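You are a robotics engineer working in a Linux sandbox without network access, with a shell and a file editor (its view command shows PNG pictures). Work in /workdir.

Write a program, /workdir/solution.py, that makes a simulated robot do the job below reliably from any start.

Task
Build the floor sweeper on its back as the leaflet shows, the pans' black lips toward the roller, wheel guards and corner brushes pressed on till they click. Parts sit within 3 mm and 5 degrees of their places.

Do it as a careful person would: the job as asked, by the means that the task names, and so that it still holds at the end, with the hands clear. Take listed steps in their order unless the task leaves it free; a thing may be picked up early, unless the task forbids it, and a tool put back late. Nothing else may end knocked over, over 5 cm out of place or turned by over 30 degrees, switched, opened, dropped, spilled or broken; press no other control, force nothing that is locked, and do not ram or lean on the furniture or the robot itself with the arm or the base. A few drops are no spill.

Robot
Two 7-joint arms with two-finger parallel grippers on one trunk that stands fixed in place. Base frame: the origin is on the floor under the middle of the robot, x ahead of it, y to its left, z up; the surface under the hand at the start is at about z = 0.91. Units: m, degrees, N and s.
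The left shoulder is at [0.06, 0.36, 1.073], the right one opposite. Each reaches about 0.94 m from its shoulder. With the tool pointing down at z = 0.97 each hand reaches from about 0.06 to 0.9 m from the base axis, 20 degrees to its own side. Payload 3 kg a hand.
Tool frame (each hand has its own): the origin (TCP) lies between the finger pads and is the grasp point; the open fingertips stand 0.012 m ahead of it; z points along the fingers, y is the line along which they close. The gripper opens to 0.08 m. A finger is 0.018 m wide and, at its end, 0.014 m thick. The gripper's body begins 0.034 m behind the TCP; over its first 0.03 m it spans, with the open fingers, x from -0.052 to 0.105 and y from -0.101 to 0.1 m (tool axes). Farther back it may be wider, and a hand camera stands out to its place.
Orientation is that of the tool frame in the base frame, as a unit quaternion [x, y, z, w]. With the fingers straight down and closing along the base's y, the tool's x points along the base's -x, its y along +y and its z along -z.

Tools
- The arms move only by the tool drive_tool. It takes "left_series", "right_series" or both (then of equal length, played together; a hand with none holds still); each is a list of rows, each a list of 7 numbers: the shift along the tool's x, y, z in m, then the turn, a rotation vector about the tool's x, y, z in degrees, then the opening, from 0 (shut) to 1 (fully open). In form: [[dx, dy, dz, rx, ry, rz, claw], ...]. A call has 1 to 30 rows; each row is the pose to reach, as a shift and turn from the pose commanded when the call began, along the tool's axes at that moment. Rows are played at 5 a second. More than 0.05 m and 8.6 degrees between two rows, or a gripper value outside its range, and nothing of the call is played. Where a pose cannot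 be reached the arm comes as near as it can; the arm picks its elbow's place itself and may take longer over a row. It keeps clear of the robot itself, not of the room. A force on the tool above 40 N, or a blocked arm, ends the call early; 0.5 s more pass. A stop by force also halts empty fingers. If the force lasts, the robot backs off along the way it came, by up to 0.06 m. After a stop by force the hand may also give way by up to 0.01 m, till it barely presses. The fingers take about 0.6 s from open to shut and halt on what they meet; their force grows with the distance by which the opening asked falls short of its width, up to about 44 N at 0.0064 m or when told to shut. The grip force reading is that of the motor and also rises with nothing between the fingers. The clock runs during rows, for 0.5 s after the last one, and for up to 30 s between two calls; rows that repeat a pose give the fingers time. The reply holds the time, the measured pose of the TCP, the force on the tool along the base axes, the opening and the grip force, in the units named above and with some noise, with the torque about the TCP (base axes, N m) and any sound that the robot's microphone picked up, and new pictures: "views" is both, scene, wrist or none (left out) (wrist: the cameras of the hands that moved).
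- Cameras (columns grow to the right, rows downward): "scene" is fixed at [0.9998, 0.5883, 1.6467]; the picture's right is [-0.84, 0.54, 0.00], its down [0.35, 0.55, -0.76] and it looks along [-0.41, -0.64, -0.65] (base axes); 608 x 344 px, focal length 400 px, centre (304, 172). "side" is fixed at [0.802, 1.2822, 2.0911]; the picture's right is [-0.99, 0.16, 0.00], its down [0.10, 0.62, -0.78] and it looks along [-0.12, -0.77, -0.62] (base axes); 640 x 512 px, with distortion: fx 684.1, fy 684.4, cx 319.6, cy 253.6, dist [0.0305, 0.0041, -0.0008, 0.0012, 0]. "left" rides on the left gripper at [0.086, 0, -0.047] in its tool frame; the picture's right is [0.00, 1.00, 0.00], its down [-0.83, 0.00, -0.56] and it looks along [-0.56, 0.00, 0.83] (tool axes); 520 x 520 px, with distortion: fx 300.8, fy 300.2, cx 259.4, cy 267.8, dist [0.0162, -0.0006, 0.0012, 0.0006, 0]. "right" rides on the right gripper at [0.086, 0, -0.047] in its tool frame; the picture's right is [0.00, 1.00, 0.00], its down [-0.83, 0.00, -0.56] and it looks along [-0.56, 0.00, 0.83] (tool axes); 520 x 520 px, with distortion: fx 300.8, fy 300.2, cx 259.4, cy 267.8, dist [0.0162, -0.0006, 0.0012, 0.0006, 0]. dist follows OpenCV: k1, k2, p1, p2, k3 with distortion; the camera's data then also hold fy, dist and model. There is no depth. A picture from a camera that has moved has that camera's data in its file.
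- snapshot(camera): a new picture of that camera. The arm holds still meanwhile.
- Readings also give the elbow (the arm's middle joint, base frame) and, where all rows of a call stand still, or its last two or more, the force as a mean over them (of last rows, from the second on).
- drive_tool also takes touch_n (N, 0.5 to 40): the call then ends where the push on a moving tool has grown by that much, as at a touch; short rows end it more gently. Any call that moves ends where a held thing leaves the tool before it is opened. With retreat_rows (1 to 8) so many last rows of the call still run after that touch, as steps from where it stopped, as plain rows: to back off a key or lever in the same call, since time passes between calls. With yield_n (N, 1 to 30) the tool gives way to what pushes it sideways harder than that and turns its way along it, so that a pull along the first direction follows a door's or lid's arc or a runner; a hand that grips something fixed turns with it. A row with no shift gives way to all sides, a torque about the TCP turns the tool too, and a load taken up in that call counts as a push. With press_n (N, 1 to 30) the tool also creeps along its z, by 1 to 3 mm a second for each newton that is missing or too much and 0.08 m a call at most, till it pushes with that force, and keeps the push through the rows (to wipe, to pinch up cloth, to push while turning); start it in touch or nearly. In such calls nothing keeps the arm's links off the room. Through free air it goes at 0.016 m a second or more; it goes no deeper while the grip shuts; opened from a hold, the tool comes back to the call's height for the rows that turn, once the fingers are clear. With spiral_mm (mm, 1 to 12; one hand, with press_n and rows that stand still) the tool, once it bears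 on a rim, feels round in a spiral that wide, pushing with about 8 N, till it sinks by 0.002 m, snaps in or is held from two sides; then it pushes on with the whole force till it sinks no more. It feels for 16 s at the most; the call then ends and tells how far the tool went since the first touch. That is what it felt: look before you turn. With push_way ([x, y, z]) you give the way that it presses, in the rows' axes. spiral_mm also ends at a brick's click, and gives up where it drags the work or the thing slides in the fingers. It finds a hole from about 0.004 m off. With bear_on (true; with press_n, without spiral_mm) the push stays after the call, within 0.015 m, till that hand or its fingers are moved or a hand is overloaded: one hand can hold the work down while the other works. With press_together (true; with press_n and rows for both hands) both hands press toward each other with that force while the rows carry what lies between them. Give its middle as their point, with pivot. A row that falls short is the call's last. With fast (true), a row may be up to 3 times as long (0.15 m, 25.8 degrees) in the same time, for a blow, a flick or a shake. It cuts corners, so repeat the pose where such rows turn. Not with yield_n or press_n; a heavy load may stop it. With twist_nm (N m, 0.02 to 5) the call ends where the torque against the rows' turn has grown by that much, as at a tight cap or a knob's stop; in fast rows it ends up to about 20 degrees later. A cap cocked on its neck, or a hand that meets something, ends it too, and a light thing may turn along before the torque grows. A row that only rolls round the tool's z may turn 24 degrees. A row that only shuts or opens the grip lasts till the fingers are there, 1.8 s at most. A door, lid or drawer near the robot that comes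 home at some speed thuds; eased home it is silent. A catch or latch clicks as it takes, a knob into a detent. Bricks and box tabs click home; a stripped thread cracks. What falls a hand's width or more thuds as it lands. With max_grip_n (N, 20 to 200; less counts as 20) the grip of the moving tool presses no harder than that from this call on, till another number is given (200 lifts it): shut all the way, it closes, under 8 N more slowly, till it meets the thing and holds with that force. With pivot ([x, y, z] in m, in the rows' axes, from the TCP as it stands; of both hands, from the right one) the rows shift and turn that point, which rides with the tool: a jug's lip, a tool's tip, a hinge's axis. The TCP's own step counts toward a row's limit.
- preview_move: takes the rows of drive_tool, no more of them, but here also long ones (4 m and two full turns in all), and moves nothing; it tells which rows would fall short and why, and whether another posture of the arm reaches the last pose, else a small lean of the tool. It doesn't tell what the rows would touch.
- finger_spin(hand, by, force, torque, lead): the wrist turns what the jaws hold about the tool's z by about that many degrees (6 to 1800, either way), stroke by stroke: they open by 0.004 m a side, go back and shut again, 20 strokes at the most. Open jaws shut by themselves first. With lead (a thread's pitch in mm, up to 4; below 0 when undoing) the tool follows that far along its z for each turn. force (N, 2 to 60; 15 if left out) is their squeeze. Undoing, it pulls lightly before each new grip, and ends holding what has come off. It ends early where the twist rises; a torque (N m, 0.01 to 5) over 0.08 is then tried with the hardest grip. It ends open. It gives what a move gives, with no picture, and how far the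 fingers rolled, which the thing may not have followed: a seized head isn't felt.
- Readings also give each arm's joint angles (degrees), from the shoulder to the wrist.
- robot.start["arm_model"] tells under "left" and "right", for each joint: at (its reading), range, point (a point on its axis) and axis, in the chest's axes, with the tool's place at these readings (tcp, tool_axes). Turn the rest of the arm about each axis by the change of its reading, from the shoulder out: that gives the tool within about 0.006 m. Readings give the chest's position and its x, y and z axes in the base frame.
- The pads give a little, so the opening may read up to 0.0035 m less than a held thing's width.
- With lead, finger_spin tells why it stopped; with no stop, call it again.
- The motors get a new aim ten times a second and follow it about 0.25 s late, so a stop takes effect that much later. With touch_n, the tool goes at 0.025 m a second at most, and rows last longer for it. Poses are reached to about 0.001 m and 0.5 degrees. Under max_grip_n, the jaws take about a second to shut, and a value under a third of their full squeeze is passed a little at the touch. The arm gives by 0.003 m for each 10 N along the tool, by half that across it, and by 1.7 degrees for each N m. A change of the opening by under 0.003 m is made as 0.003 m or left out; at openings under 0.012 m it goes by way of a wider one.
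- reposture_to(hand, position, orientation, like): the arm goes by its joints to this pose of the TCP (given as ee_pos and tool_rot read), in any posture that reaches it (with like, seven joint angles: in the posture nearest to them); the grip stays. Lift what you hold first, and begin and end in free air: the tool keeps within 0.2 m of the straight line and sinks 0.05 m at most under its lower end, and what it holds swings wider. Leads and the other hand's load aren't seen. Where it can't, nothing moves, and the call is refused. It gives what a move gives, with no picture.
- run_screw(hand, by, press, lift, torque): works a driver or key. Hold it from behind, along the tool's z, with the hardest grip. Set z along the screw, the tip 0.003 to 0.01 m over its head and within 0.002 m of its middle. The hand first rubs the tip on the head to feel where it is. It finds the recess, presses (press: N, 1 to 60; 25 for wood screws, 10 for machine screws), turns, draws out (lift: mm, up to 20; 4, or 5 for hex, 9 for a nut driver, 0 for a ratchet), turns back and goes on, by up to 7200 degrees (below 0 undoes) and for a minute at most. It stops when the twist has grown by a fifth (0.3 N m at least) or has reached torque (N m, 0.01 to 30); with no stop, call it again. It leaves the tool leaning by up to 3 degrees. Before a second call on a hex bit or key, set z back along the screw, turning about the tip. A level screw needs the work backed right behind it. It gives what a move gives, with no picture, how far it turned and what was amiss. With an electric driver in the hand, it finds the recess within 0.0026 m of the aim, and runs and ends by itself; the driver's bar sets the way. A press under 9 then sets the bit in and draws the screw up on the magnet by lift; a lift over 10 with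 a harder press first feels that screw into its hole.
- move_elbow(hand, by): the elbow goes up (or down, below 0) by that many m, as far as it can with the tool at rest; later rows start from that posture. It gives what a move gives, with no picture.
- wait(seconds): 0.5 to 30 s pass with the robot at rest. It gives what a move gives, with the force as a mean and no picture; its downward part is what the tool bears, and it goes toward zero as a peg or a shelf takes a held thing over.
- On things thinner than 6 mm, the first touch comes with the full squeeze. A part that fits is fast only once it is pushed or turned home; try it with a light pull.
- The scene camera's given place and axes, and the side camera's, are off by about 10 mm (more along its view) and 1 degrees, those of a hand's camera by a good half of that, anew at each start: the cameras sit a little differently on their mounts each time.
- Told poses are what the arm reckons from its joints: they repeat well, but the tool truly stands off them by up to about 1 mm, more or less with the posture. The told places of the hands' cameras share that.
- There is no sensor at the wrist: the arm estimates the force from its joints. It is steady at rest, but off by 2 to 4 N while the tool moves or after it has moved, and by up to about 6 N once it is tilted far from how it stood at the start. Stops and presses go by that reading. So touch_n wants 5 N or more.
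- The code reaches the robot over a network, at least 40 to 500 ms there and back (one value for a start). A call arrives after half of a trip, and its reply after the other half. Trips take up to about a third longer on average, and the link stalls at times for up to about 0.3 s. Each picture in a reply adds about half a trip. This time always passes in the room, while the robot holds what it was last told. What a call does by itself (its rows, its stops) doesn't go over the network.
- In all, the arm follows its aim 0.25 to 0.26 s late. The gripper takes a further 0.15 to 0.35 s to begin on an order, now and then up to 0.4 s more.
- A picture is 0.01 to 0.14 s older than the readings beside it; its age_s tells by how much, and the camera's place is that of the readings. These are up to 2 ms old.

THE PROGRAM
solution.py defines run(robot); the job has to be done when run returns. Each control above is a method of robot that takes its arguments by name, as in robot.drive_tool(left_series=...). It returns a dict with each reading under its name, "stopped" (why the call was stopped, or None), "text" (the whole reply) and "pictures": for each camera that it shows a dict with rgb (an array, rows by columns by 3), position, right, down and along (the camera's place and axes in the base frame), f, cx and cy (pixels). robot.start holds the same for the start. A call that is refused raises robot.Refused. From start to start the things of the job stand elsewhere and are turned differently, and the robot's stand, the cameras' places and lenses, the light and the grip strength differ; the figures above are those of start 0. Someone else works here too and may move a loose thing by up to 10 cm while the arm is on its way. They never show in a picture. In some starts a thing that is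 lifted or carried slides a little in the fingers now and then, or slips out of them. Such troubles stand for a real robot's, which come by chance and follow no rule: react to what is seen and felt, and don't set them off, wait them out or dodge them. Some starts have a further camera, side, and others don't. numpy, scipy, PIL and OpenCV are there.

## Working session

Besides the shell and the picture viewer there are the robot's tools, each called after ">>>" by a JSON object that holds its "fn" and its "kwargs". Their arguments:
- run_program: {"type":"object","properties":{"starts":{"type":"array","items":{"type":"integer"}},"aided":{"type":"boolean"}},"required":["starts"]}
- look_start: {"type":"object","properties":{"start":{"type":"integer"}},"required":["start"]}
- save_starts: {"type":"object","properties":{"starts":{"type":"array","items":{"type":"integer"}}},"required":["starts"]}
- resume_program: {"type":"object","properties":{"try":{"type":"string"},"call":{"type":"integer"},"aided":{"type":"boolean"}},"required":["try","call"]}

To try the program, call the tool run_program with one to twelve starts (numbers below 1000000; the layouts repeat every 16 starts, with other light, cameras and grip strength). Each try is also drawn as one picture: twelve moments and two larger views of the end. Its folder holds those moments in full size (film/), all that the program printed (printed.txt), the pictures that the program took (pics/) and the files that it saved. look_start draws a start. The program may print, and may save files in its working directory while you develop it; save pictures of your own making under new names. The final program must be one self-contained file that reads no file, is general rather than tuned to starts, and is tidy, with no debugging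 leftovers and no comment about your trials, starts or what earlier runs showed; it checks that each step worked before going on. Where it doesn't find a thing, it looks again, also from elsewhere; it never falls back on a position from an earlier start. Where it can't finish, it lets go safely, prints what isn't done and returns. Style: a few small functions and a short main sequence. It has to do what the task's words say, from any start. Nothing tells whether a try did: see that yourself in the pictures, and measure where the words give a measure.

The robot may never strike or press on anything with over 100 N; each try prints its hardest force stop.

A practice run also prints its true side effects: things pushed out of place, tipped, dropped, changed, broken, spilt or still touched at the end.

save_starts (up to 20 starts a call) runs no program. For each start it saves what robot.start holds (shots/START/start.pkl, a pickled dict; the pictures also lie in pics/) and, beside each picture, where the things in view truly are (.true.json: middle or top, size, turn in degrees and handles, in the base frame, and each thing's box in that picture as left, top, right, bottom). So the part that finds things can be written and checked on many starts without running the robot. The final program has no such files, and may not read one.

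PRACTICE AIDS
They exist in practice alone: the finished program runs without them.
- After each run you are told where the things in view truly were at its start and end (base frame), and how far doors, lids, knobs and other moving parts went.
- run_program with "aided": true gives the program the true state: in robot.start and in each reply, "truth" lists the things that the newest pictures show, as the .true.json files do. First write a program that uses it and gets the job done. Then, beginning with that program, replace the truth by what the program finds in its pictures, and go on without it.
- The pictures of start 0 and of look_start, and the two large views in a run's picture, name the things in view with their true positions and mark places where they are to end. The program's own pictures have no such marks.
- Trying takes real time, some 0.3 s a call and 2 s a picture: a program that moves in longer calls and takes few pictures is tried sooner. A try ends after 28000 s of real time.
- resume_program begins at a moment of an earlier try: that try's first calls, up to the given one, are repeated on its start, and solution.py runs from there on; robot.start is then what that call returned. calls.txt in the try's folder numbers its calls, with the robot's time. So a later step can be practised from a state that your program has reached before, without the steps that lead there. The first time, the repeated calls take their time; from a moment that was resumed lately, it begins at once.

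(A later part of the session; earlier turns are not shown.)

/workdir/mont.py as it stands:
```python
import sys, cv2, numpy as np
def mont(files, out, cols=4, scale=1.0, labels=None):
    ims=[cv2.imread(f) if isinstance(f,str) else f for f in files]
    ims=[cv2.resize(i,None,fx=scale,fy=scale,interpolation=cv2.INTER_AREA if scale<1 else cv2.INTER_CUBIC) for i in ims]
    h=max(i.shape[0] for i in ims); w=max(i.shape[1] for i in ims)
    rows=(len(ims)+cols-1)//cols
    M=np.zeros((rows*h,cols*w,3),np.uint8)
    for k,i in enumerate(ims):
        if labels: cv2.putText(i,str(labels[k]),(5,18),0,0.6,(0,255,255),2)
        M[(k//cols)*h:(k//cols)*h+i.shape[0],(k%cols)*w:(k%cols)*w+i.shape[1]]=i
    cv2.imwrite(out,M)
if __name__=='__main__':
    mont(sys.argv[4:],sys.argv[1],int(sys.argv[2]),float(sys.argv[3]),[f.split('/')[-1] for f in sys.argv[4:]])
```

>>> {"fn": "run_program", "kwargs": {"starts": [141,142,143,144,145,146,147,148,149,150,151,164]}}

```text
start 141: the program ran to its end; ended at 815 s after 318 calls; force stops 0; side effects: none; picture: runs/030_start141/film.png
truly, at the start (base frame, m): red sweeper housing middle [0.598, 0.036, 0.934], turned -137.0 degrees; yellow comb middle [0.885, 0.065, 0.914], turned 49.0 degrees; brush roller middle [0.854, 0.132, 0.94], turned -130.0 degrees; grey dust pan middle [0.737, 0.288, 0.934], turned -121.0 degrees; grey dust pan middle [0.805, 0.204, 0.934], turned -132.0 degrees; sweeper wheel middle [0.31, -0.169, 0.942], turned -130.0 degrees; sweeper wheel middle [0.368, -0.219, 0.942], turned -130.0 degrees; sweeper wheel middle [0.426, -0.268, 0.942], turned -130.0 degrees; sweeper wheel middle [0.484, -0.317, 0.942], turned -130.0 degrees; black wheel guard middle [0.465, -0.08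, 0.917], turned -136.0 degrees; black wheel guard middle [0.408, -0.116, 0.917], turned -136.0 degrees; corner brush middle [0.552, -0.282, 0.922], turned -19.0 degrees; corner brush middle [0.512, -0.224, 0.922], turned -146.0 degrees; corner brush middle [0.601, -0.235, 0.922], turned -53.0 degrees; corner brush middle [0.665, -0.165, 0.922], turned -41.0 degrees; wheel rack middle [0.397, -0.244, 0.928], turned -130.0 degrees
truly, at the end (base frame, m): red sweeper housing middle [0.603, 0.033, 0.934], turned -138.0 degrees; yellow comb middle [0.604, 0.033, 0.918], turned 42.0 degrees; brush roller middle [0.603, 0.033, 0.945], turned -138.0 degrees; grey dust pan middle [0.642, -0.01, 0.938], turned -138.0 degrees; grey dust pan middle [0.565, 0.077, 0.938], turned 42.0 degrees; sweeper wheel middle [0.643, 0.146, 0.942], turned -138.0 degrees; sweeper wheel middle [0.721, 0.061, 0.942], turned -138.0 degrees; sweeper wheel middle [0.486, 0.006, 0.942], turned -138.0 degrees; sweeper wheel middle [0.564, -0.08, 0.942], turned -138.0 degrees; black wheel guard middle [0.682, 0.103, 0.957], turned -138.0 degrees; black wheel guard middle [0.524, -0.037, 0.957], turned -138.0 degrees; corner brush middle [0.448, 0.049, 0.954], turned 84.0 degrees; corner brush middle [0.758, 0.017, 0.954], turned -90.0 degrees; corner brush middle [0.605, 0.189, 0.954], turned 78.0 degrees; corner brush middle [0.601, -0.123, 0.954], turned 79.0 degrees
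truly, parts that move: top sink unit drawer slides from 0 (shut) to 475 (open) mm: 0 at the start, 0 to 0 on the way, 0 at the end
the sweeper is built

start 142: the program ran to its end; ended at 860 s after 322 calls; force stops 0; side effects: none; picture: runs/030_start142/film.png
truly, at the start (base frame, m): red sweeper housing middle [0.634, 0.023, 0.934], turned -134.0 degrees; yellow comb middle [0.855, 0.147, 0.914], turned -132.0 degrees; brush roller middle [0.913, 0.101, 0.94], turned -130.0 degrees; grey dust pan middle [0.739, 0.255, 0.934], turned -134.0 degrees; grey dust pan middle [0.798, 0.195, 0.934], turned -128.0 degrees; sweeper wheel middle [0.302, -0.164, 0.942], turned -131.0 degrees; sweeper wheel middle [0.36, -0.214, 0.942], turned -131.0 degrees; sweeper wheel middle [0.418, -0.263, 0.942], turned -131.0 degrees; sweeper wheel middle [0.475, -0.313, 0.942], turned -131.0 degrees; black wheel guard middle [0.461, -0.064, 0.917], turned -135.0 degrees; black wheel guard middle [0.414, -0.13, 0.917], turned -128.0 degrees; corner brush middle [0.773, -0.09, 0.922], turned -63.0 degrees; corner brush middle [0.549, -0.242, 0.922], turned 63.0 degrees; corner brush middle [0.687, -0.167, 0.922], turned -54.0 degrees; corner brush middle [0.581, -0.182, 0.922], turned 64.0 degrees; wheel rack middle [0.389, -0.239, 0.928], turned -131.0 degrees
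truly, at the end (base frame, m): red sweeper housing middle [0.641, 0.018, 0.934], turned -134.0 degrees; yellow comb middle [0.641, 0.018, 0.918], turned -134.0 degrees; brush roller middle [0.642, 0.018, 0.945], turned -134.0 degrees; grey dust pan middle [0.6, 0.06, 0.938], turned 46.0 degrees; grey dust pan middle [0.683, -0.023, 0.938], turned -135.0 degrees; sweeper wheel middle [0.757, 0.052, 0.942], turned -134.0 degrees; sweeper wheel middle [0.674, 0.135, 0.942], turned -134.0 degrees; sweeper wheel middle [0.608, -0.097, 0.942], turned -134.0 degrees; sweeper wheel middle [0.527, -0.016, 0.942], turned -134.0 degrees; black wheel guard middle [0.567, -0.057, 0.957], turned -134.0 degrees; black wheel guard middle [0.715, 0.094, 0.957], turned -135.0 degrees; corner brush middle [0.633, 0.174, 0.954], turned 87.0 degrees; corner brush middle [0.797, 0.013, 0.954], turned 106.0 degrees; corner brush middle [0.486, 0.024, 0.954], turned 76.0 degrees; corner brush middle [0.65, -0.137, 0.954], turned 118.0 degrees
truly, parts that move: top sink unit drawer slides from 0 (shut) to 475 (open) mm: 0 at the start, 0 to 0 on the way, 0 at the end
the sweeper is built

start 143: the program ran to its end; ended at 783 s after 342 calls; force stops 0; side effects: none; picture: runs/030_start143/film.png
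truly, at the start (base frame, m): red sweeper housing middle [0.641, 0.074, 0.934], turned -132.0 degrees; yellow comb middle [0.877, 0.192, 0.914], turned -135.0 degrees; brush roller middle [0.926, 0.141, 0.94], turned -141.0 degrees; grey dust pan middle [0.761, 0.287, 0.934], turned -138.0 degrees; grey dust pan middle [0.845, 0.246, 0.934], turned -130.0 degrees; sweeper wheel middle [0.328, -0.104, 0.942], turned -133.0 degrees; sweeper wheel middle [0.384, -0.156, 0.942], turned -133.0 degrees; sweeper wheel middle [0.439, -0.208, 0.942], turned -133.0 degrees; sweeper wheel middle [0.495, -0.26, 0.942], turned -133.0 degrees; black wheel guard middle [0.488, -0.026, 0.917], turned -140.0 degrees; black wheel guard middle [0.433, -0.094, 0.917], turned -140.0 degrees; corner brush middle [0.735, -0.102, 0.922], turned -110.0 degrees; corner brush middle [0.628, -0.207, 0.922], turned 18.0 degrees; corner brush middle [0.683, -0.145, 0.922], turned 42.0 degrees; corner brush middle [0.552, -0.164, 0.922], turned 37.0 degrees; wheel rack middle [0.412, -0.182, 0.928], turned -133.0 degrees
truly, at the end (base frame, m): red sweeper housing middle [0.644, 0.073, 0.934], turned -132.0 degrees; yellow comb middle [0.644, 0.073, 0.918], turned -132.0 degrees; brush roller middle [0.644, 0.073, 0.945], turned -133.0 degrees; grey dust pan middle [0.601, 0.112, 0.938], turned 48.0 degrees; grey dust pan middle [0.687, 0.034, 0.938], turned -132.0 degrees; sweeper wheel middle [0.673, 0.19, 0.942], turned -133.0 degrees; sweeper wheel middle [0.531, 0.034, 0.942], turned -132.0 degrees; sweeper wheel middle [0.616, -0.044, 0.942], turned -132.0 degrees; sweeper wheel middle [0.759, 0.112, 0.942], turned -132.0 degrees; black wheel guard middle [0.715, 0.15, 0.957],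 turned -132.0 degrees; black wheel guard middle [0.573, -0.005, 0.957], turned -132.0 degrees; corner brush middle [0.658, -0.082, 0.954], turned 23.0 degrees; corner brush middle [0.8, 0.072, 0.954], turned 26.0 degrees; corner brush middle [0.488, 0.073, 0.954], turned 71.0 degrees; corner brush middle [0.63, 0.228, 0.954], turned 68.0 degrees
truly, parts that move: top sink unit drawer slides from 0 (shut) to 475 (open) mm: 0 at the start, 0 to 0 on the way, 0 at the end
the sweeper is built

start 144: the program ran to its end; ended at 853 s after 359 calls; force stops 0; side effects: none; picture: runs/030_start144/film.png
truly, at the start (base frame, m): red sweeper housing middle [0.655, -0.087, 0.934], turned -135.0 degrees; yellow comb middle [0.878, 0.051, 0.914], turned -135.0 degrees; brush roller middle [0.926, 0.001, 0.94], turned -125.0 degrees; grey dust pan middle [0.748, 0.162, 0.934], turned -132.0 degrees; grey dust pan middle [0.851, 0.102, 0.934], turned -134.0 degrees; sweeper wheel middle [0.317, -0.248, 0.942], turned -135.0 degrees; sweeper wheel middle [0.37, -0.302, 0.942], turned -135.0 degrees; sweeper wheel middle [0.424, -0.356, 0.942], turned -135.0 degrees; sweeper wheel middle [0.477, -0.41, 0.942], turned -135.0 degrees; black wheel guard middle [0.49, -0.173, 0.917], turned -136.0 degrees; black wheel guard middle [0.434, -0.24, 0.917], turned -139.0 degrees; corner brush middle [0.827, -0.151, 0.922], turned 18.0 degrees; corner brush middle [0.694, -0.296, 0.922], turned 76.0 degrees; corner brush middle [0.594, -0.341, 0.922], turned 177.0 degrees; corner brush middle [0.591, -0.504, 0.922], turned 22.0 degrees; wheel rack middle [0.397, -0.329, 0.928], turned -135.0 degrees
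truly, at the end (base frame, m): red sweeper housing middle [0.659, -0.087, 0.934], turned -134.0 degrees; yellow comb middle [0.66, -0.087, 0.918], turned -134.0 degrees; brush roller middle [0.659, -0.086, 0.945], turned -133.0 degrees; grey dust pan middle [0.701, -0.126, 0.938], turned -134.0 degrees; grey dust pan middle [0.618, -0.047, 0.938], turned 46.0 degrees; sweeper wheel middle [0.691, 0.03, 0.942], turned -133.0 degrees; sweeper wheel middle [0.545, -0.123, 0.942], turned -133.0 degrees; sweeper wheel middle [0.774, -0.05, 0.942], turned -134.0 degrees; sweeper wheel middle [0.629, -0.203, 0.942], turned 46.0 degrees; black wheel guard middle [0.732, -0.01, 0.957], turned -133.0 degrees; black wheel guard middle [0.586, -0.163, 0.957], turned -133.0 degrees; corner brush middle [0.815, -0.09, 0.954], turned 28.0 degrees; corner brush middle [0.648, 0.069, 0.954], turned -131.0 degrees; corner brush middle [0.503, -0.083, 0.954], turned -113.0 degrees; corner brush middle [0.67, -0.242, 0.954], turned 159.0 degrees; wheel rack middle [0.398, -0.329, 0.928], turned -135.0 degrees
truly, parts that move: top sink unit drawer slides from 0 (shut) to 475 (open) mm: 0 at the start, 0 to 0 on the way, 0 at the end
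looking again: lifting the guard was stopped: stopped in row 8 (right hand): the held thing left the tool; the commanded pose is now the measured one
the sweeper is built

start 145: the program ran to its end; ended at 760 s after 339 calls; force stops 0; side effects: none; picture: runs/030_start145/film.png
truly, at the start (base frame, m): red sweeper housing middle [0.637, 0.072, 0.934], turned -133.0 degrees; yellow comb middle [0.86, 0.204, 0.914], turned -121.0 degrees; brush roller middle [0.954, 0.109, 0.94], turned -113.0 degrees; grey dust pan middle [0.755, 0.331, 0.934], turned -135.0 degrees; grey dust pan middle [0.808, 0.27, 0.934], turned 41.0 degrees; sweeper wheel middle [0.343, -0.122, 0.942], turned -134.0 degrees; sweeper wheel middle [0.398, -0.174, 0.942], turned -134.0 degrees; sweeper wheel middle [0.453, -0.227, 0.942], turned -134.0 degrees; sweeper wheel middle [0.508, -0.279, 0.942], turned -134.0 degrees; black wheel guard middle [0.508, -0.044, 0.917], turned -133.0 degrees; black wheel guard middle [0.445, -0.086, 0.917], turned -132.0 degrees; corner brush middle [0.635, -0.189, 0.922], turned -176.0 degrees; corner brush middle [0.582, -0.157, 0.922], turned 50.0 degrees; corner brush middle [0.749, -0.057, 0.922], turned -71.0 degrees; corner brush middle [0.543, -0.212, 0.922], turned 22.0 degrees; wheel rack middle [0.426, -0.201, 0.928], turned -134.0 degrees
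truly, at the end (base frame, m): red sweeper housing middle [0.632, 0.07, 0.934], turned -134.0 degrees; yellow comb middle [0.632, 0.07, 0.918], turned -135.0 degrees; brush roller middle [0.632, 0.07, 0.945], turned 45.0 degrees; grey dust pan middle [0.674, 0.03, 0.938], turned -134.0 degrees; grey dust pan middle [0.591, 0.111, 0.938], turned 45.0 degrees; sweeper wheel middle [0.599, -0.046, 0.942], turned -134.0 degrees; sweeper wheel middle [0.517, 0.035, 0.942], turned -134.0 degrees; sweeper wheel middle [0.748, 0.104, 0.942], turned -134.0 degrees; sweeper wheel middle [0.665, 0.185, 0.942], turned -134.0 degrees; black wheel guard middle [0.706, 0.145, 0.957], turned -134.0 degrees; black wheel guard middle [0.558, -0.006, 0.957], turned -133.0 degrees; corner brush middle [0.641, -0.086, 0.954], turned -177.0 degrees; corner brush middle [0.624, 0.225, 0.954], turned 63.0 degrees; corner brush middle [0.477, 0.075, 0.954], turned 65.0 degrees; corner brush middle [0.788, 0.064, 0.954], turned 73.0 degrees
truly, parts that move: top sink unit drawer slides from 0 (shut) to 475 (open) mm: 0 at the start, 0 to 0 on the way, 0 at the end
the sweeper is built

start 146: the program ran to its end; ended at 878 s after 342 calls; force stops 0; side effects: none; picture: runs/030_start146/film.png
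truly, at the start (base frame, m): red sweeper housing middle [0.662, 0.002, 0.934], turned -134.0 degrees; yellow comb middle [0.766, -0.135, 0.914], turned -141.0 degrees; brush roller middle [0.909, 0.099, 0.94], turned -115.0 degrees; grey dust pan middle [0.756, 0.235, 0.934], turned -129.0 degrees; grey dust pan middle [0.827, 0.173, 0.934], turned -135.0 degrees; sweeper wheel middle [0.352, -0.198, 0.942], turned -135.0 degrees; sweeper wheel middle [0.406, -0.251, 0.942], turned -135.0 degrees; sweeper wheel middle [0.46, -0.305, 0.942], turned -135.0 degrees; sweeper wheel middle [0.514, -0.359, 0.942], turned -135.0 degrees; black wheel guard middle [0.52, -0.121, 0.917], turned -125.0 degrees; black wheel guard middle [0.437, -0.166, 0.917], turned -142.0 degrees; corner brush middle [0.614, -0.265, 0.922], turned 114.0 degrees; corner brush middle [0.657, -0.429, 0.922], turned 7.0 degrees; corner brush middle [0.677, -0.227, 0.922], turned 136.0 degrees; corner brush middle [0.554, -0.294, 0.922], turned 160.0 degrees; wheel rack middle [0.433, -0.279, 0.928], turned -135.0 degrees
truly, at the end (base frame, m): red sweeper housing middle [0.662, -0.002, 0.934], turned -134.0 degrees; yellow comb middle [0.663, -0.001, 0.918], turned -134.0 degrees; brush roller middle [0.663, -0.002, 0.945], turned -134.0 degrees; grey dust pan middle [0.704, -0.042, 0.938], turned -134.0 degrees; grey dust pan middle [0.621, 0.039, 0.938], turned 46.0 degrees; sweeper wheel middle [0.695, 0.114, 0.942], turned -134.0 degrees; sweeper wheel middle [0.548, -0.036, 0.942], turned -134.0 degrees; sweeper wheel middle [0.777, 0.033, 0.942], turned -135.0 degrees; sweeper wheel middle [0.63, -0.117, 0.942], turned -134.0 degrees; black wheel guard middle [0.588, -0.077, 0.957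], turned -135.0 degrees; black wheel guard middle [0.736, 0.074, 0.957], turned -135.0 degrees; corner brush middle [0.818, -0.007, 0.954], turned -163.0 degrees; corner brush middle [0.653, 0.154, 0.954], turned 115.0 degrees; corner brush middle [0.671, -0.157, 0.954], turned -80.0 degrees; corner brush middle [0.506, 0.004, 0.954], turned -135.0 degrees
truly, parts that move: top sink unit drawer slides from 0 (shut) to 475 (open) mm: 0 at the start, 0 to 0 on the way, 0 at the end
the sweeper is built

start 147: the program ran to its end; ended at 717 s after 323 calls; force stops 0; side effects: none; picture: runs/030_start147/film.png
truly, at the start (base frame, m): red sweeper housing middle [0.634, 0.001, 0.934], turned -137.0 degrees; yellow comb middle [0.877, 0.141, 0.914], turned -137.0 degrees; brush roller middle [0.922, 0.023, 0.94], turned -139.0 degrees; grey dust pan middle [0.761, 0.238, 0.934], turned -127.0 degrees; grey dust pan middle [0.808, 0.16, 0.934], turned -136.0 degrees; sweeper wheel middle [0.34, -0.175, 0.942], turned -136.0 degrees; sweeper wheel middle [0.393, -0.23, 0.942], turned -136.0 degrees; sweeper wheel middle [0.446, -0.285, 0.942], turned -136.0 degrees; sweeper wheel middle [0.498, -0.34, 0.942], turned -136.0 degrees; black wheel guard middle [0.495, -0.102, 0.917], turned -134.0 degrees; black wheel guard middle [0.446, -0.161, 0.917], turned -129.0 degrees; corner brush middle [0.548, -0.257, 0.922], turned 162.0 degrees; corner brush middle [0.807, -0.108, 0.922], turned -144.0 degrees; corner brush middle [0.645, -0.239, 0.922], turned -27.0 degrees; corner brush middle [0.572, -0.432, 0.922], turned -59.0 degrees; wheel rack middle [0.42, -0.258, 0.928], turned -136.0 degrees
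truly, at the end (base frame, m): red sweeper housing middle [0.634, 0.0, 0.934], turned -139.0 degrees; yellow comb middle [0.635, 0.001, 0.918], turned -139.0 degrees; brush roller middle [0.635, 0.0, 0.945], turned -139.0 degrees; grey dust pan middle [0.672, -0.044, 0.938], turned -139.0 degrees; grey dust pan middle [0.597, 0.044, 0.938], turned 41.0 degrees; sweeper wheel middle [0.592, -0.113, 0.942], turned -139.0 degrees; sweeper wheel middle [0.677, 0.112, 0.942], turned -139.0 degrees; sweeper wheel middle [0.752, 0.025, 0.942], turned -139.0 degrees; sweeper wheel middle [0.516, -0.025, 0.942], turned -140.0 degrees; black wheel guard middle [0.715, 0.069, 0.957], turned -140.0 degrees; black wheel guard middle [0.554, -0.069, 0.957], turned -139.0 degrees; corner brush middle [0.629, -0.156, 0.954], turned -155.0 degrees; corner brush middle [0.789, -0.019, 0.954], turned -96.0 degrees; corner brush middle [0.639, 0.156, 0.954], turned 1.0 degrees; corner brush middle [0.48, 0.019, 0.954], turned 59.0 degrees
truly, parts that move: top sink unit drawer slides from 0 (shut) to 475 (open) mm: 0 at the start, 0 to 0 on the way, 0 at the end
the sweeper is built

start 148: the program ran to its end; ended at 672 s after 316 calls; force stops 0; side effects: none; picture: runs/030_start148/film.png
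truly, at the start (base frame, m): red sweeper housing middle [0.454, 0.467, 0.934], turned -92.0 degrees; yellow comb middle [0.576, 0.715, 0.914], turned -92.0 degrees; brush roller middle [0.645, 0.667, 0.94], turned -94.0 degrees; grey dust pan middle [0.354, 0.706, 0.934], turned -84.0 degrees; grey dust pan middle [0.459, 0.721, 0.934], turned -72.0 degrees; sweeper wheel middle [0.385, 0.129, 0.942], turned -92.0 degrees; sweeper wheel middle [0.461, 0.126, 0.942], turned -92.0 degrees; sweeper wheel middle [0.537, 0.124, 0.942], turned -92.0 degrees; sweeper wheel middle [0.613, 0.122, 0.942], turned -92.0 degrees; black wheel guard middle [0.436, 0.293, 0.917], turned -86.0 degrees; black wheel guard middle [0.415, 0.21, 0.917], turned -86.0 degrees; corner brush middle [0.567, 0.24, 0.922], turned 85.0 degrees; corner brush middle [0.633, 0.255, 0.922], turned 136.0 degrees; corner brush middle [0.662, 0.358, 0.922], turned 171.0 degrees; corner brush middle [0.647, 0.495, 0.922], turned -40.0 degrees; wheel rack middle [0.5, 0.125, 0.928], turned -92.0 degrees
truly, at the end (base frame, m): red sweeper housing middle [0.46, 0.471, 0.934], turned -92.0 degrees; yellow comb middle [0.46, 0.472, 0.918], turned -92.0 degrees; brush roller middle [0.46, 0.472, 0.945], turned -92.0 degrees; grey dust pan middle [0.402, 0.474, 0.938], turned 88.0 degrees; grey dust pan middle [0.518, 0.47, 0.938], turned -92.0 degrees; sweeper wheel middle [0.514, 0.364, 0.942], turned -92.0 degrees; sweeper wheel middle [0.398, 0.369, 0.942], turned -92.0 degrees; sweeper wheel middle [0.406, 0.579, 0.942], turned -93.0 degrees; sweeper wheel middle [0.523, 0.574, 0.942], turned -92.0 degrees; black wheel guard middle [0.464, 0.577, 0.957], turned -92.0 degrees; black wheel guard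 middle [0.456, 0.366, 0.957], turned -92.0 degrees; corner brush middle [0.579, 0.571, 0.954], turned 122.0 degrees; corner brush middle [0.571, 0.362, 0.954], turned 167.0 degrees; corner brush middle [0.349, 0.581, 0.954], turned -161.0 degrees; corner brush middle [0.341, 0.371, 0.954], turned -36.0 degrees
truly, parts that move: top sink unit drawer slides from 0 (shut) to 475 (open) mm: 0 at the start, 0 to 0 on the way, 0 at the end; soap dispenser pump slides from 0 (shut) to 13 (open) mm: -0 at the start, -0 to -0 on the way, -0 at the end
looking again: the fingers missed the guard
the sweeper is built

start 149: the program ran to its end; ended at 831 s after 335 calls; force stops 0; side effects: none; picture: runs/030_start149/film.png
truly, at the start (base frame, m): red sweeper housing middle [0.581, -0.003, 0.934], turned -140.0 degrees; yellow comb middle [0.906, 0.006, 0.914], turned -126.0 degrees; brush roller middle [0.857, 0.073, 0.94], turned -135.0 degrees; grey dust pan middle [0.689, 0.237, 0.934], turned -134.0 degrees; grey dust pan middle [0.805, 0.136, 0.934], turned -131.0 degrees; sweeper wheel middle [0.271, -0.205, 0.942], turned -132.0 degrees; sweeper wheel middle [0.328, -0.256, 0.942], turned -132.0 degrees; sweeper wheel middle [0.385, -0.306, 0.942], turned -132.0 degrees; sweeper wheel middle [0.441, -0.357, 0.942], turned -132.0 degrees; black wheel guard middle [0.429, -0.112, 0.917], turned -129.0 degrees; black wheel guard middle [0.354, -0.157, 0.917], turned -140.0 degrees; corner brush middle [0.526, -0.206, 0.922], turned 43.0 degrees; corner brush middle [0.468, -0.255, 0.922], turned 38.0 degrees; corner brush middle [0.674, -0.163, 0.922], turned 112.0 degrees; corner brush middle [0.565, -0.255, 0.922], turned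 53.0 degrees; sweeper leaflet middle [0.722, -0.325, 1.043], turned -137.0 degrees
truly, at the end (base frame, m): red sweeper housing middle [0.59, -0.001, 0.934], turned -140.0 degrees; yellow comb middle [0.59, 0.0, 0.918], turned -140.0 degrees; brush roller middle [0.59, 0.0, 0.945], turned -140.0 degrees; grey dust pan middle [0.554, 0.044, 0.938], turned 40.0 degrees; grey dust pan middle [0.628, -0.045, 0.938], turned -140.0 degrees; sweeper wheel middle [0.546, -0.112, 0.942], turned -140.0 degrees; sweeper wheel middle [0.472, -0.023, 0.942], turned -140.0 degrees; sweeper wheel middle [0.708, 0.022, 0.942], turned -140.0 degrees; sweeper wheel middle [0.635, 0.111, 0.942], turned -140.0 degrees; black wheel guard middle [0.671, 0.067, 0.957], turned -141.0 degrees; black wheel guard middle [0.509, -0.068, 0.957], turned -140.0 degrees; corner brush middle [0.583, -0.156, 0.954], turned 76.0 degrees; corner brush middle [0.436, 0.021, 0.954], turned 101.0 degrees; corner brush middle [0.744, -0.022, 0.954], turned -105.0 degrees; corner brush middle [0.598, 0.155, 0.954], turned 84.0 degrees
truly, parts that move: top sink unit drawer slides from 0 (shut) to 475 (open) mm: 0 at the start, 0 to 0 on the way, 0 at the end
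the sweeper is built

start 150: the program ran to its end; ended at 908 s after 329 calls; force stops 0; side effects: none; picture: runs/030_start150/film.png
truly, at the start (base frame, m): red sweeper housing middle [0.723, 0.059, 0.934], turned -138.0 degrees; yellow comb middle [0.915, 0.2, 0.914], turned -141.0 degrees; brush roller middle [0.966, 0.158, 0.94], turned -132.0 degrees; grey dust pan middle [0.79, 0.347, 0.934], turned -140.0 degrees; grey dust pan middle [0.884, 0.283, 0.934], turned -129.0 degrees; sweeper wheel middle [0.418, -0.097, 0.942], turned -142.0 degrees; sweeper wheel middle [0.465, -0.157, 0.942], turned -142.0 degrees; sweeper wheel middle [0.511, -0.217, 0.942], turned -142.0 degrees; sweeper wheel middle [0.558, -0.277, 0.942], turned -142.0 degrees; black wheel guard middle [0.576, -0.044, 0.917], turned -132.0 degrees; black wheel guard middle [0.47, -0.037, 0.917], turned -137.0 degrees; corner brush middle [0.572, 0.159, 0.922], turned -77.0 degrees; corner brush middle [0.59, -0.166, 0.922], turned 40.0 degrees; corner brush middle [0.674, -0.155, 0.922], turned 51.0 degrees; corner brush middle [0.639, -0.213, 0.922], turned 44.0 degrees; wheel rack middle [0.488, -0.188, 0.928], turned -142.0 degrees
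truly, at the end (base frame, m): red sweeper housing middle [0.723, 0.058, 0.934], turned -138.0 degrees; yellow comb middle [0.724, 0.059, 0.918], turned -138.0 degrees; brush roller middle [0.985, 0.064, 0.931], turned -171.0 degrees; grey dust pan middle [0.79, 0.347, 0.934], turned -140.0 degrees; grey dust pan middle [0.884, 0.283, 0.934], turned -129.0 degrees; sweeper wheel middle [0.418, -0.097, 0.942], turned -142.0 degrees; sweeper wheel middle [0.465, -0.157, 0.942], turned -142.0 degrees; sweeper wheel middle [0.511, -0.217, 0.942], turned -142.0 degrees; sweeper wheel middle [0.558, -0.277, 0.942], turned -142.0 degrees; black wheel guard middle [0.576, -0.044, 0.917], turned -132.0 degrees; black wheel guard middle [0.47, -0.037, 0.917], turned -137.0 degrees; corner brush middle [0.572, 0.159, 0.922], turned -77.0 degrees; corner brush middle [0.59, -0.166, 0.922], turned 40.0 degrees; corner brush middle [0.674, -0.155, 0.922], turned 51.0 degrees; corner brush middle [0.639, -0.213, 0.922], turned 44.0 degrees
truly, parts that move: top sink unit drawer slides from 0 (shut) to 475 (open) mm: 0 at the start, 0 to 0 on the way, 0 at the end
looking again: lifting the roller was stopped: stopped in row 8 (left hand): the held thing left the tool; the commanded pose is now the measured one
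looking again: no roller is to be seen
looking again: no roller is to be seen
looking again: the roller is not where it was
looking again: the roller is not where it was
looking again: no hand gets at the roller
looking again: no roller is to be seen
looking again: no roller is to be seen
looking again: no roller is to be seen
looking again: no roller is to be seen
not done: roller, pan, wheel, guard, brush

start 151: the program ran to its end; ended at 745 s after 325 calls; force stops 0; side effects: none; picture: runs/030_start151/film.png
truly, at the start (base frame, m): red sweeper housing middle [0.615, 0.108, 0.934], turned -133.0 degrees; yellow comb middle [0.862, 0.23, 0.914], turned -131.0 degrees; brush roller middle [0.91, 0.162, 0.94], turned -124.0 degrees; grey dust pan middle [0.72, 0.341, 0.934], turned -133.0 degrees; grey dust pan middle [0.8, 0.283, 0.934], turned -128.0 degrees; sweeper wheel middle [0.314, -0.064, 0.942], turned -135.0 degrees; sweeper wheel middle [0.367, -0.118, 0.942], turned -135.0 degrees; sweeper wheel middle [0.42, -0.172, 0.942], turned -135.0 degrees; sweeper wheel middle [0.474, -0.226, 0.942], turned -135.0 degrees; black wheel guard middle [0.457, -0.006, 0.917], turned -135.0 degrees; black wheel guard middle [0.434, -0.084, 0.917], turned -135.0 degrees; corner brush middle [0.732, -0.03, 0.922], turned -69.0 degrees; corner brush middle [0.574, -0.204, 0.922], turned -147.0 degrees; corner brush middle [0.644, -0.123, 0.922], turned 67.0 degrees; corner brush middle [0.516, -0.315, 0.922], turned -25.0 degrees; wheel rack middle [0.394, -0.146, 0.928], turned -135.0 degrees
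truly, at the end (base frame, m): red sweeper housing middle [0.615, 0.105, 0.934], turned -133.0 degrees; yellow comb middle [0.615, 0.106, 0.918], turned -133.0 degrees; brush roller middle [0.615, 0.105, 0.945], turned -133.0 degrees; grey dust pan middle [0.573, 0.145, 0.938], turned 47.0 degrees; grey dust pan middle [0.658, 0.065, 0.938], turned -133.0 degrees; sweeper wheel middle [0.73, 0.141, 0.942], turned -133.0 degrees; sweeper wheel middle [0.585, -0.012, 0.942], turned -133.0 degrees; sweeper wheel middle [0.501, 0.068, 0.942], turned -133.0 degrees; sweeper wheel middle [0.645, 0.221, 0.942], turned -133.0 degrees; black wheel guard middle [0.543, 0.028, 0.957], turned -133.0 degrees; black wheel guard middle [0.687, 0.182, 0.957], turned -133.0 degrees; corner brush middle [0.603, 0.26, 0.954], turned -101.0 degrees; corner brush middle [0.771, 0.102, 0.954], turned -156.0 degrees; corner brush middle [0.627, -0.05, 0.954], turned 98.0 degrees; corner brush middle [0.459, 0.107, 0.954], turned 65.0 degrees
truly, parts that move: top sink unit drawer slides from 0 (shut) to 475 (open) mm: 0 at the start, 0 to 0 on the way, 0 at the end
looking again: the brush is not where it was
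the sweeper is built

start 164: the program ran to its end; ended at 671 s after 298 calls; force stops 0; side effects: none; picture: runs/030_start164/film.png
truly, at the start (base frame, m): red sweeper housing middle [0.454, 0.468, 0.934], turned -92.0 degrees; yellow comb middle [0.576, 0.715, 0.914], turned -92.0 degrees; brush roller middle [0.645, 0.667, 0.94], turned -94.0 degrees; grey dust pan middle [0.353, 0.706, 0.934], turned -84.0 degrees; grey dust pan middle [0.459, 0.721, 0.934], turned -72.0 degrees; sweeper wheel middle [0.385, 0.129, 0.942], turned -92.0 degrees; sweeper wheel middle [0.461, 0.127, 0.942], turned -92.0 degrees; sweeper wheel middle [0.537, 0.124, 0.942], turned -92.0 degrees; sweeper wheel middle [0.613, 0.122, 0.942], turned -92.0 degrees; black wheel guard middle [0.436, 0.293, 0.917], turned -86.0 degrees; black wheel guard middle [0.415, 0.21, 0.917], turned -86.0 degrees; corner brush middle [0.567, 0.24, 0.922], turned 85.0 degrees; corner brush middle [0.633, 0.256, 0.922], turned 136.0 degrees; corner brush middle [0.662, 0.359, 0.922], turned 171.0 degrees; corner brush middle [0.647, 0.495, 0.922], turned -40.0 degrees; wheel rack middle [0.5, 0.125, 0.928], turned -92.0 degrees
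truly, at the end (base frame, m): red sweeper housing middle [0.464, 0.472, 0.934], turned -92.0 degrees; yellow comb middle [0.464, 0.472, 0.918], turned -92.0 degrees; brush roller middle [0.465, 0.472, 0.945], turned -92.0 degrees; grey dust pan middle [0.406, 0.475, 0.938], turned 88.0 degrees; grey dust pan middle [0.522, 0.469, 0.938], turned -92.0 degrees; sweeper wheel middle [0.411, 0.579, 0.942], turned -92.0 degrees; sweeper wheel middle [0.517, 0.363, 0.942], turned -92.0 degrees; sweeper wheel middle [0.402, 0.369, 0.942], turned -92.0 degrees; sweeper wheel middle [0.526, 0.575, 0.942], turned -93.0 degrees; black wheel guard middle [0.468, 0.577, 0.957], turned -92.0 degrees; black wheel guard middle [0.459, 0.366, 0.957], turned -93.0 degrees; corner brush middle [0.354, 0.581, 0.954], turned 136.0 degrees; corner brush middle [0.574, 0.362, 0.954], turned 159.0 degrees; corner brush middle [0.583, 0.571, 0.954], turned 174.0 degrees; corner brush middle [0.344, 0.372, 0.954], turned -47.0 degrees
truly, parts that move: top sink unit drawer slides from 0 (shut) to 475 (open) mm: 0 at the start, 0 to 0 on the way, 0 at the end; soap dispenser pump slides from 0 (shut) to 13 (open) mm: -0 at the start, -0 to -0 on the way, -0 at the end
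the sweeper is built
```

View /workdir/runs/030_start150/film.png

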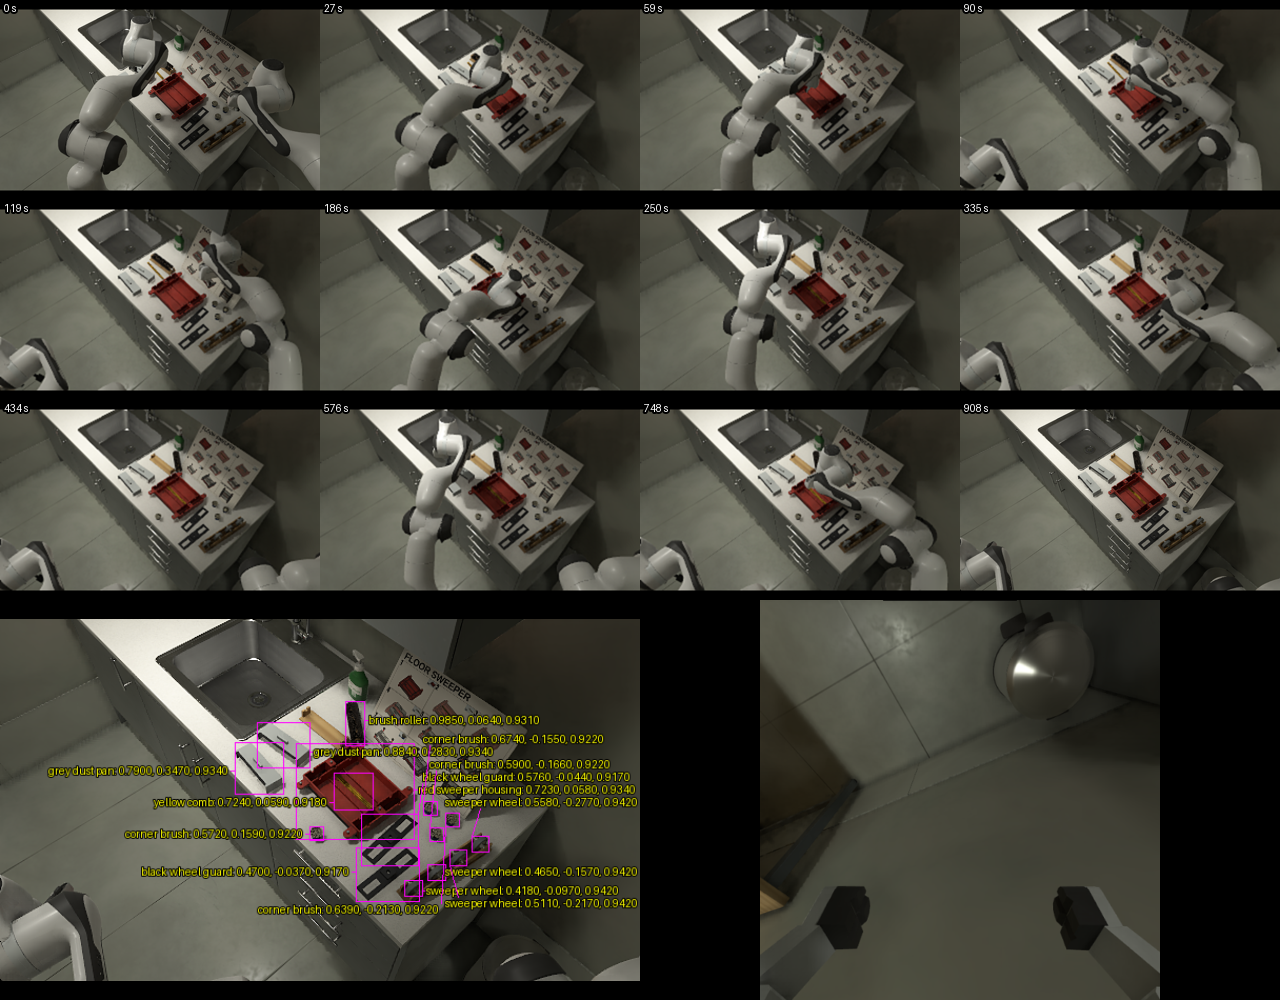

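```bash
cd /workdir && cat endchk.py | head -30; cat > /tmp/e030.txt <<'EOF'
141: 603 33 934 -138;604 33 918 42;603 33 945 -138;642 -10 938 -138;565 77 938 42;643 146 942 -138;721 61 942 -138;486 6 942 -138;564 -80 942 -138;682 103 957 -138;524 -37 957 -138;448 49 954 84;758 17 954 -90;605 189 954 78;601 -123 954 79
142: 641 18 934 -134;641 18 918 -134;642 18 945 -134;600 60 938 46;683 -23 938 -135;757 52 942 -134;674 135 942 -134;608 -97 942 -134;527 -16 942 -134;567 -57 957 -134;715 94 957 -135;633 174 954 87;797 13 954 106;486 24 954 76;650 -137 954 118
143: 644 73 934 -132;644 73 918 -132;644 73 945 -133;601 112 938 48;687 34 938 -132;673 190 942 -133;531 34 942 -132;616 -44 942 -132;759 112 942 -132;715 150 957 -132;573 -5 957 -132;658 -82 954 23;800 72 954 26;488 73 954 71;630 228 954 68
144: 659 -87 934 -134;660 -87 918 -134;659 -86 945 -133;701 -126 938 -134;618 -47 938 46;691 30 942 -133;545 -123 942 -133;774 -50 942 -134;629 -203 942 46;732 -10 957 -133;586 -163 957 -133;815 -90 954 28;648 69 954 -131;503 -83 954 -113;670 -242 954 159
145: 632 70 934 -134;632 70 918 -135;632 70 945 45;674 30 938 -134;591 111 938 45;599 -46 942 -134;517 35 942 -134;748 104 942 -134;665 185 942 -134;706 145 957 -134;558 -6 957 -133;641 -86 954 -177;624 225 954 63;477 75 954 65;788 64 954 73
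146: 662 -2 934 -134;663 -1 918 -134;663 -2 945 -134;704 -42 938 -134;621 39 938 46;695 114 942 -134;548 -36 942 -134;777 33 942 -135;630 -117 942 -134;588 -77 957 -135;736 74 957 -135;818 -7 954 -163;653 154 954 115;671 -157 954 -80;506 4 954 -135
147: 634 0 934 -139;635 1 918 -139;635 0 945 -139;672 -44 938 -139;597 44 938 41;592 -113 942 -139;677 112 942 -139;752 25 942 -139;516 -25 942 -140;715 69 957 -140;554 -69 957 -139;629 -156 954 -155;789 -19 954 -96;639 156 954 1;480 19 954 59
148: 460 471 934 -92;460 472 918 -92;460 472 945 -92;402 474 938 88;518 470 938 -92;514 364 942 -92;398 369 942 -92;406 579 942 -93;523 574 942 -92;464 577 957 -92;456 366 957 -92;579 571 954 122;571 362 954 167;349 581 954 -161;341 371 954 -36
149: 590 -1 934 -140;590 0 918 -140;590 0 945 -140;554 44 938 40;628 -45 938 -140;546 -112 942 -140;472 -23 942 -140;708 22 942 -140;635 111 942 -140;671 67 957 -141;509 -68 957 -140;583 -156 954 76;436 21 954 101;744 -22 954 -105;598 155 954 84
151: 615 105 934 -133;615 106 918 -133;615 105 945 -133;573 145 938 47;658 65 938 -133;730 141 942 -133;585 -12 942 -133;501 68 942 -133;645 221 942 -133;543 28 957 -133;687 182 957 -133;603 260 954 -101;771 102 954 -156;627 -50 954 98;459 107 954 65
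164: 464 472 934 -92;464 472 918 -92;465 472 945 -92;406 475 938 88;522 469 938 -92;411 579 942 -92;517 363 942 -92;402 369 942 -92;526 575 942 -93;468 577 957 -92;459 366 957 -93;354 581 954 136;574 362 954 159;583 571 954 174;344 372 954 -47
EOF
python3 endchk.py /tmp/e030.txt; cat runs/030_start150/calls.txt | sed -n '60,400p' | cut -c1-70 | awk 'NR%6==0'; ls runs/030_start150/pics | grep png | tr '\n' ' '
```

```text
# endchk.py FILE: rows "start: housing; comb; roller; 2 pans; 4 wheels; 2 guards; 4 brushes", each "x y z yaw" in mm/deg
import sys, numpy as np, itertools
SEAT=dict(comb=([(0,0)],918),roller=([(0,0)],945),pan=([(0,58.5),(0,-58.5)],938),wheel=([(a*105.5,b*58) for a in(1,-1) for b in(1,-1)],942),
          guard=([(105.5,0),(-105.5,0)],957),brush=([(a*105,b*115) for a in(1,-1) for b in(1,-1)],954))
ORDER=['comb','roller']+['pan']*2+['wheel']*4+['guard']*2+['brush']*4
for l in open(sys.argv[1]):
    if not l.strip(): continue
    s,r=l.split(':'); P=np.array([[float(v) for v in p.split()] for p in r.split(';')]); H=P[0]; best=None
    for dy in np.arange(-.5,.51,.1):   # the told yaw is rounded to a degree
        a=np.radians(H[3]+dy); R=np.array([[np.cos(a),np.sin(a)],[-np.sin(a),np.cos(a)]]); d=[];ang=[];dz=[];used=set();lips=True
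        for k,p in zip(ORDER,P[1:]):
            q=R@(p[:2]-H[:2]); e=[np.linalg.norm(q-t) for t in SEAT[k][0]]; i=int(np.argmin(e)); used.add((k,i)); d.append(e[i]); dz.append(abs(p[2]-SEAT[k][1]))
            rel=(p[3]-H[3])%360
            if k!='brush': ang.append(abs((rel+90)%180-90))
            if k=='pan': lips&=(abs((rel+180)%360-180)<90)==(q[1]>0)
        if best is None or max(d)<best[0]: best=(max(d),max(dz),max(ang),len(used),lips)
    print(s,'worst level miss %.1f mm, height miss %.0f mm, turn %.0f deg, seats filled %d/14, lips toward roller %s'%best)
141 worst level miss 1.2 mm, height miss 0 mm, turn 0 deg, seats filled 14/14, lips toward roller True
142 worst level miss 1.4 mm, height miss 0 mm, turn 1 deg, seats filled 14/14, lips toward roller True
143 worst level miss 1.1 mm, height miss 0 mm, turn 1 deg, seats filled 14/14, lips toward roller True
144 worst level miss 1.4 mm, height miss 0 mm, turn 1 deg, seats filled 14/14, lips toward roller True
145 worst level miss 1.0 mm, height miss 0 mm, turn 1 deg, seats filled 14/14, lips toward roller True
146 worst level miss 1.4 mm, height miss 0 mm, turn 1 deg, seats filled 14/14, lips toward roller True
147 worst level miss 1.4 mm, height miss 0 mm, turn 1 deg, seats filled 14/14, lips toward roller True
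148 worst level miss 1.3 mm, height miss 0 mm, turn 1 deg, seats filled 14/14, lips toward roller True
149 worst level miss 1.3 mm, height miss 0 mm, turn 1 deg, seats filled 14/14, lips toward roller True
151 worst level miss 1.0 mm, height miss 0 mm, turn 0 deg, seats filled 14/14, lips toward roller True
164 worst level miss 1.1 mm, height miss 0 mm, turn 1 deg, seats filled 14/14, lips toward roller True
65 176.3 s drive_tool
71 189.0 s drive_tool
77 205.7 s drive_tool
83 216.2 s drive_tool
89 229.6 s snapshot
95 250.3 s snapshot
101 257.1 s snapshot
107 272.3 s snapshot
113 279.8 s snapshot
119 324.9 s snapshot
125 335.2 s snapshot
131 349.8 s drive_tool
137 360.4 s snapshot
143 378.7 s snapshot
149 394.3 s drive_tool
155 401.3 s snapshot
161 413.9 s drive_tool
167 439.4 s snapshot
173 452.4 s snapshot
179 469.8 s snapshot
185 484.0 s snapshot
191 493.4 s snapshot
197 536.9 s drive_tool
203 554.4 s drive_tool
209 575.7 s drive_tool
215 582.9 s drive_tool
221 598.1 s drive_tool
227 605.1 s drive_tool
233 617.8 s snapshot
239 667.4 s drive_tool
245 685.6 s drive_tool
251 703.2 s drive_tool
257 710.2 s drive_tool
263 754.5 s drive_tool
269 761.9 s drive_tool
275 773.7 s drive_tool
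281 783.3 s snapshot
287 804.5 s snapshot
293 820.2 s drive_tool
299 828.7 s snapshot
305 838.3 s snapshot
311 863.7 s snapshot
317 870.8 s snapshot
323 888.4 s drive_tool
329 908.2 s drive_tool
000_left.png 000_right.png 000_scene.png 000_side.png 003_scene.png 007_left.png 010_left.png 012_left.png 016_left.png 018_left.png 022_left.png 024_left.png 026_left.png 029_left.png 031_left.png 033_left.png 036_left.png 042_right.png 046_right.png 050_right.png 053_right.png 055_right.png 058_right.png 060_right.png 062_right.png 065_right.png 067_right.png 070_right.png 076_left.png 081_left.png 084_left.png 091_left.png 095_left.png 098_left.png 109_left.png 111_left.png 113_left.png 116_left.png 119_left.png 121_left.png 123_left.png 125_left.png 130_right.png 132_right.png 134_right.png 136_right.png 138_right.png 141_right.png 144_right.png 146_right.png 148_right.png 150_right.png 153_right.png 155_right.png 157_right.png 162_left.png 164_left.png 166_left.png 168_left.png 171_left.png 173_left.png 175_left.png 177_left.png 181_right.png 184_right.png 186_right.png 188_right.png 190_right.png 195_right.png 199_left.png 201_left.png 203_left.png 205_left.png 207_left.png 210_left.png 212_left.png 214_left.png 218_right.png 220_right.png 222_right.png 225_right.png 227_right.png 229_right.png 235_left.png 237_left.png 239_left.png 241_left.png 243_left.png 246_left.png 248_left.png 250_left.png 252_left.png 256_right.png 258_right.png 260_right.png 262_right.png 264_right.png 270_right.png 273_right.png 278_left.png 280_left.png 283_left.png 285_left.png 289_right.png 291_right.png 293_right.png 295_right.png 297_right.png 299_right.png 302_right.png 304_right.png 306_right.png 308_right.png 310_right.png 312_right.png 314_right.png 317_left.png 319_left.png 321_left.png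 323_left.png 326_left.png 328_left.png 330_left.png 332_left.png 336_right.png 338_right.png 340_right.png 342_right.png 344_right.png 347_right.png 349_right.png 351_right.png 353_right.png 355_right.png 357_right.png 359_right.png 361_right.png 365_left.png 367_left.png 369_left.png 371_left.png 
```

```bash
cd /workdir && p=runs/030_start150/pics; python3 mont.py v/a.png 5 0.62 $p/109_left.png $p/111_left.png $p/113_left.png $p/116_left.png $p/119_left.png $p/121_left.png $p/123_left.png $p/125_left.png $p/130_right.png $p/132_right.png $p/134_right.png $p/136_right.png $p/162_left.png $p/164_left.png $p/166_left.png $p/195_right.png $p/270_right.png $p/273_right.png $p/199_left.png $p/201_left.png; sed -n '88,125p' runs/030_start150/calls.txt | tr '\n' ';'
```

```text
88 229.5 s drive_tool;89 229.6 s snapshot;90 232.2 s drive_tool;91 232.2 s snapshot;92 235.8 s drive_tool;93 235.8 s snapshot;94 250.3 s drive_tool;95 250.3 s snapshot;96 252.3 s drive_tool;97 252.4 s snapshot;98 254.2 s drive_tool;99 254.2 s snapshot;100 257.0 s drive_tool;101 257.1 s snapshot;102 261.9 s drive_tool;103 266.9 s drive_tool;104 268.6 s drive_tool;105 268.7 s snapshot;106 272.2 s drive_tool;107 272.3 s snapshot;108 274.3 s drive_tool;109 274.4 s snapshot;110 276.7 s drive_tool;111 276.8 s snapshot;112 279.7 s drive_tool;113 279.8 s snapshot;114 284.4 s drive_tool;115 284.4 s snapshot;116 317.4 s drive_tool;117 317.4 s snapshot;118 324.9 s drive_tool;119 324.9 s snapshot;120 330.2 s drive_tool;121 330.2 s snapshot;122 332.2 s drive_tool;123 332.3 s snapshot;124 335.0 s drive_tool;125 335.2 s snapshot;
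```

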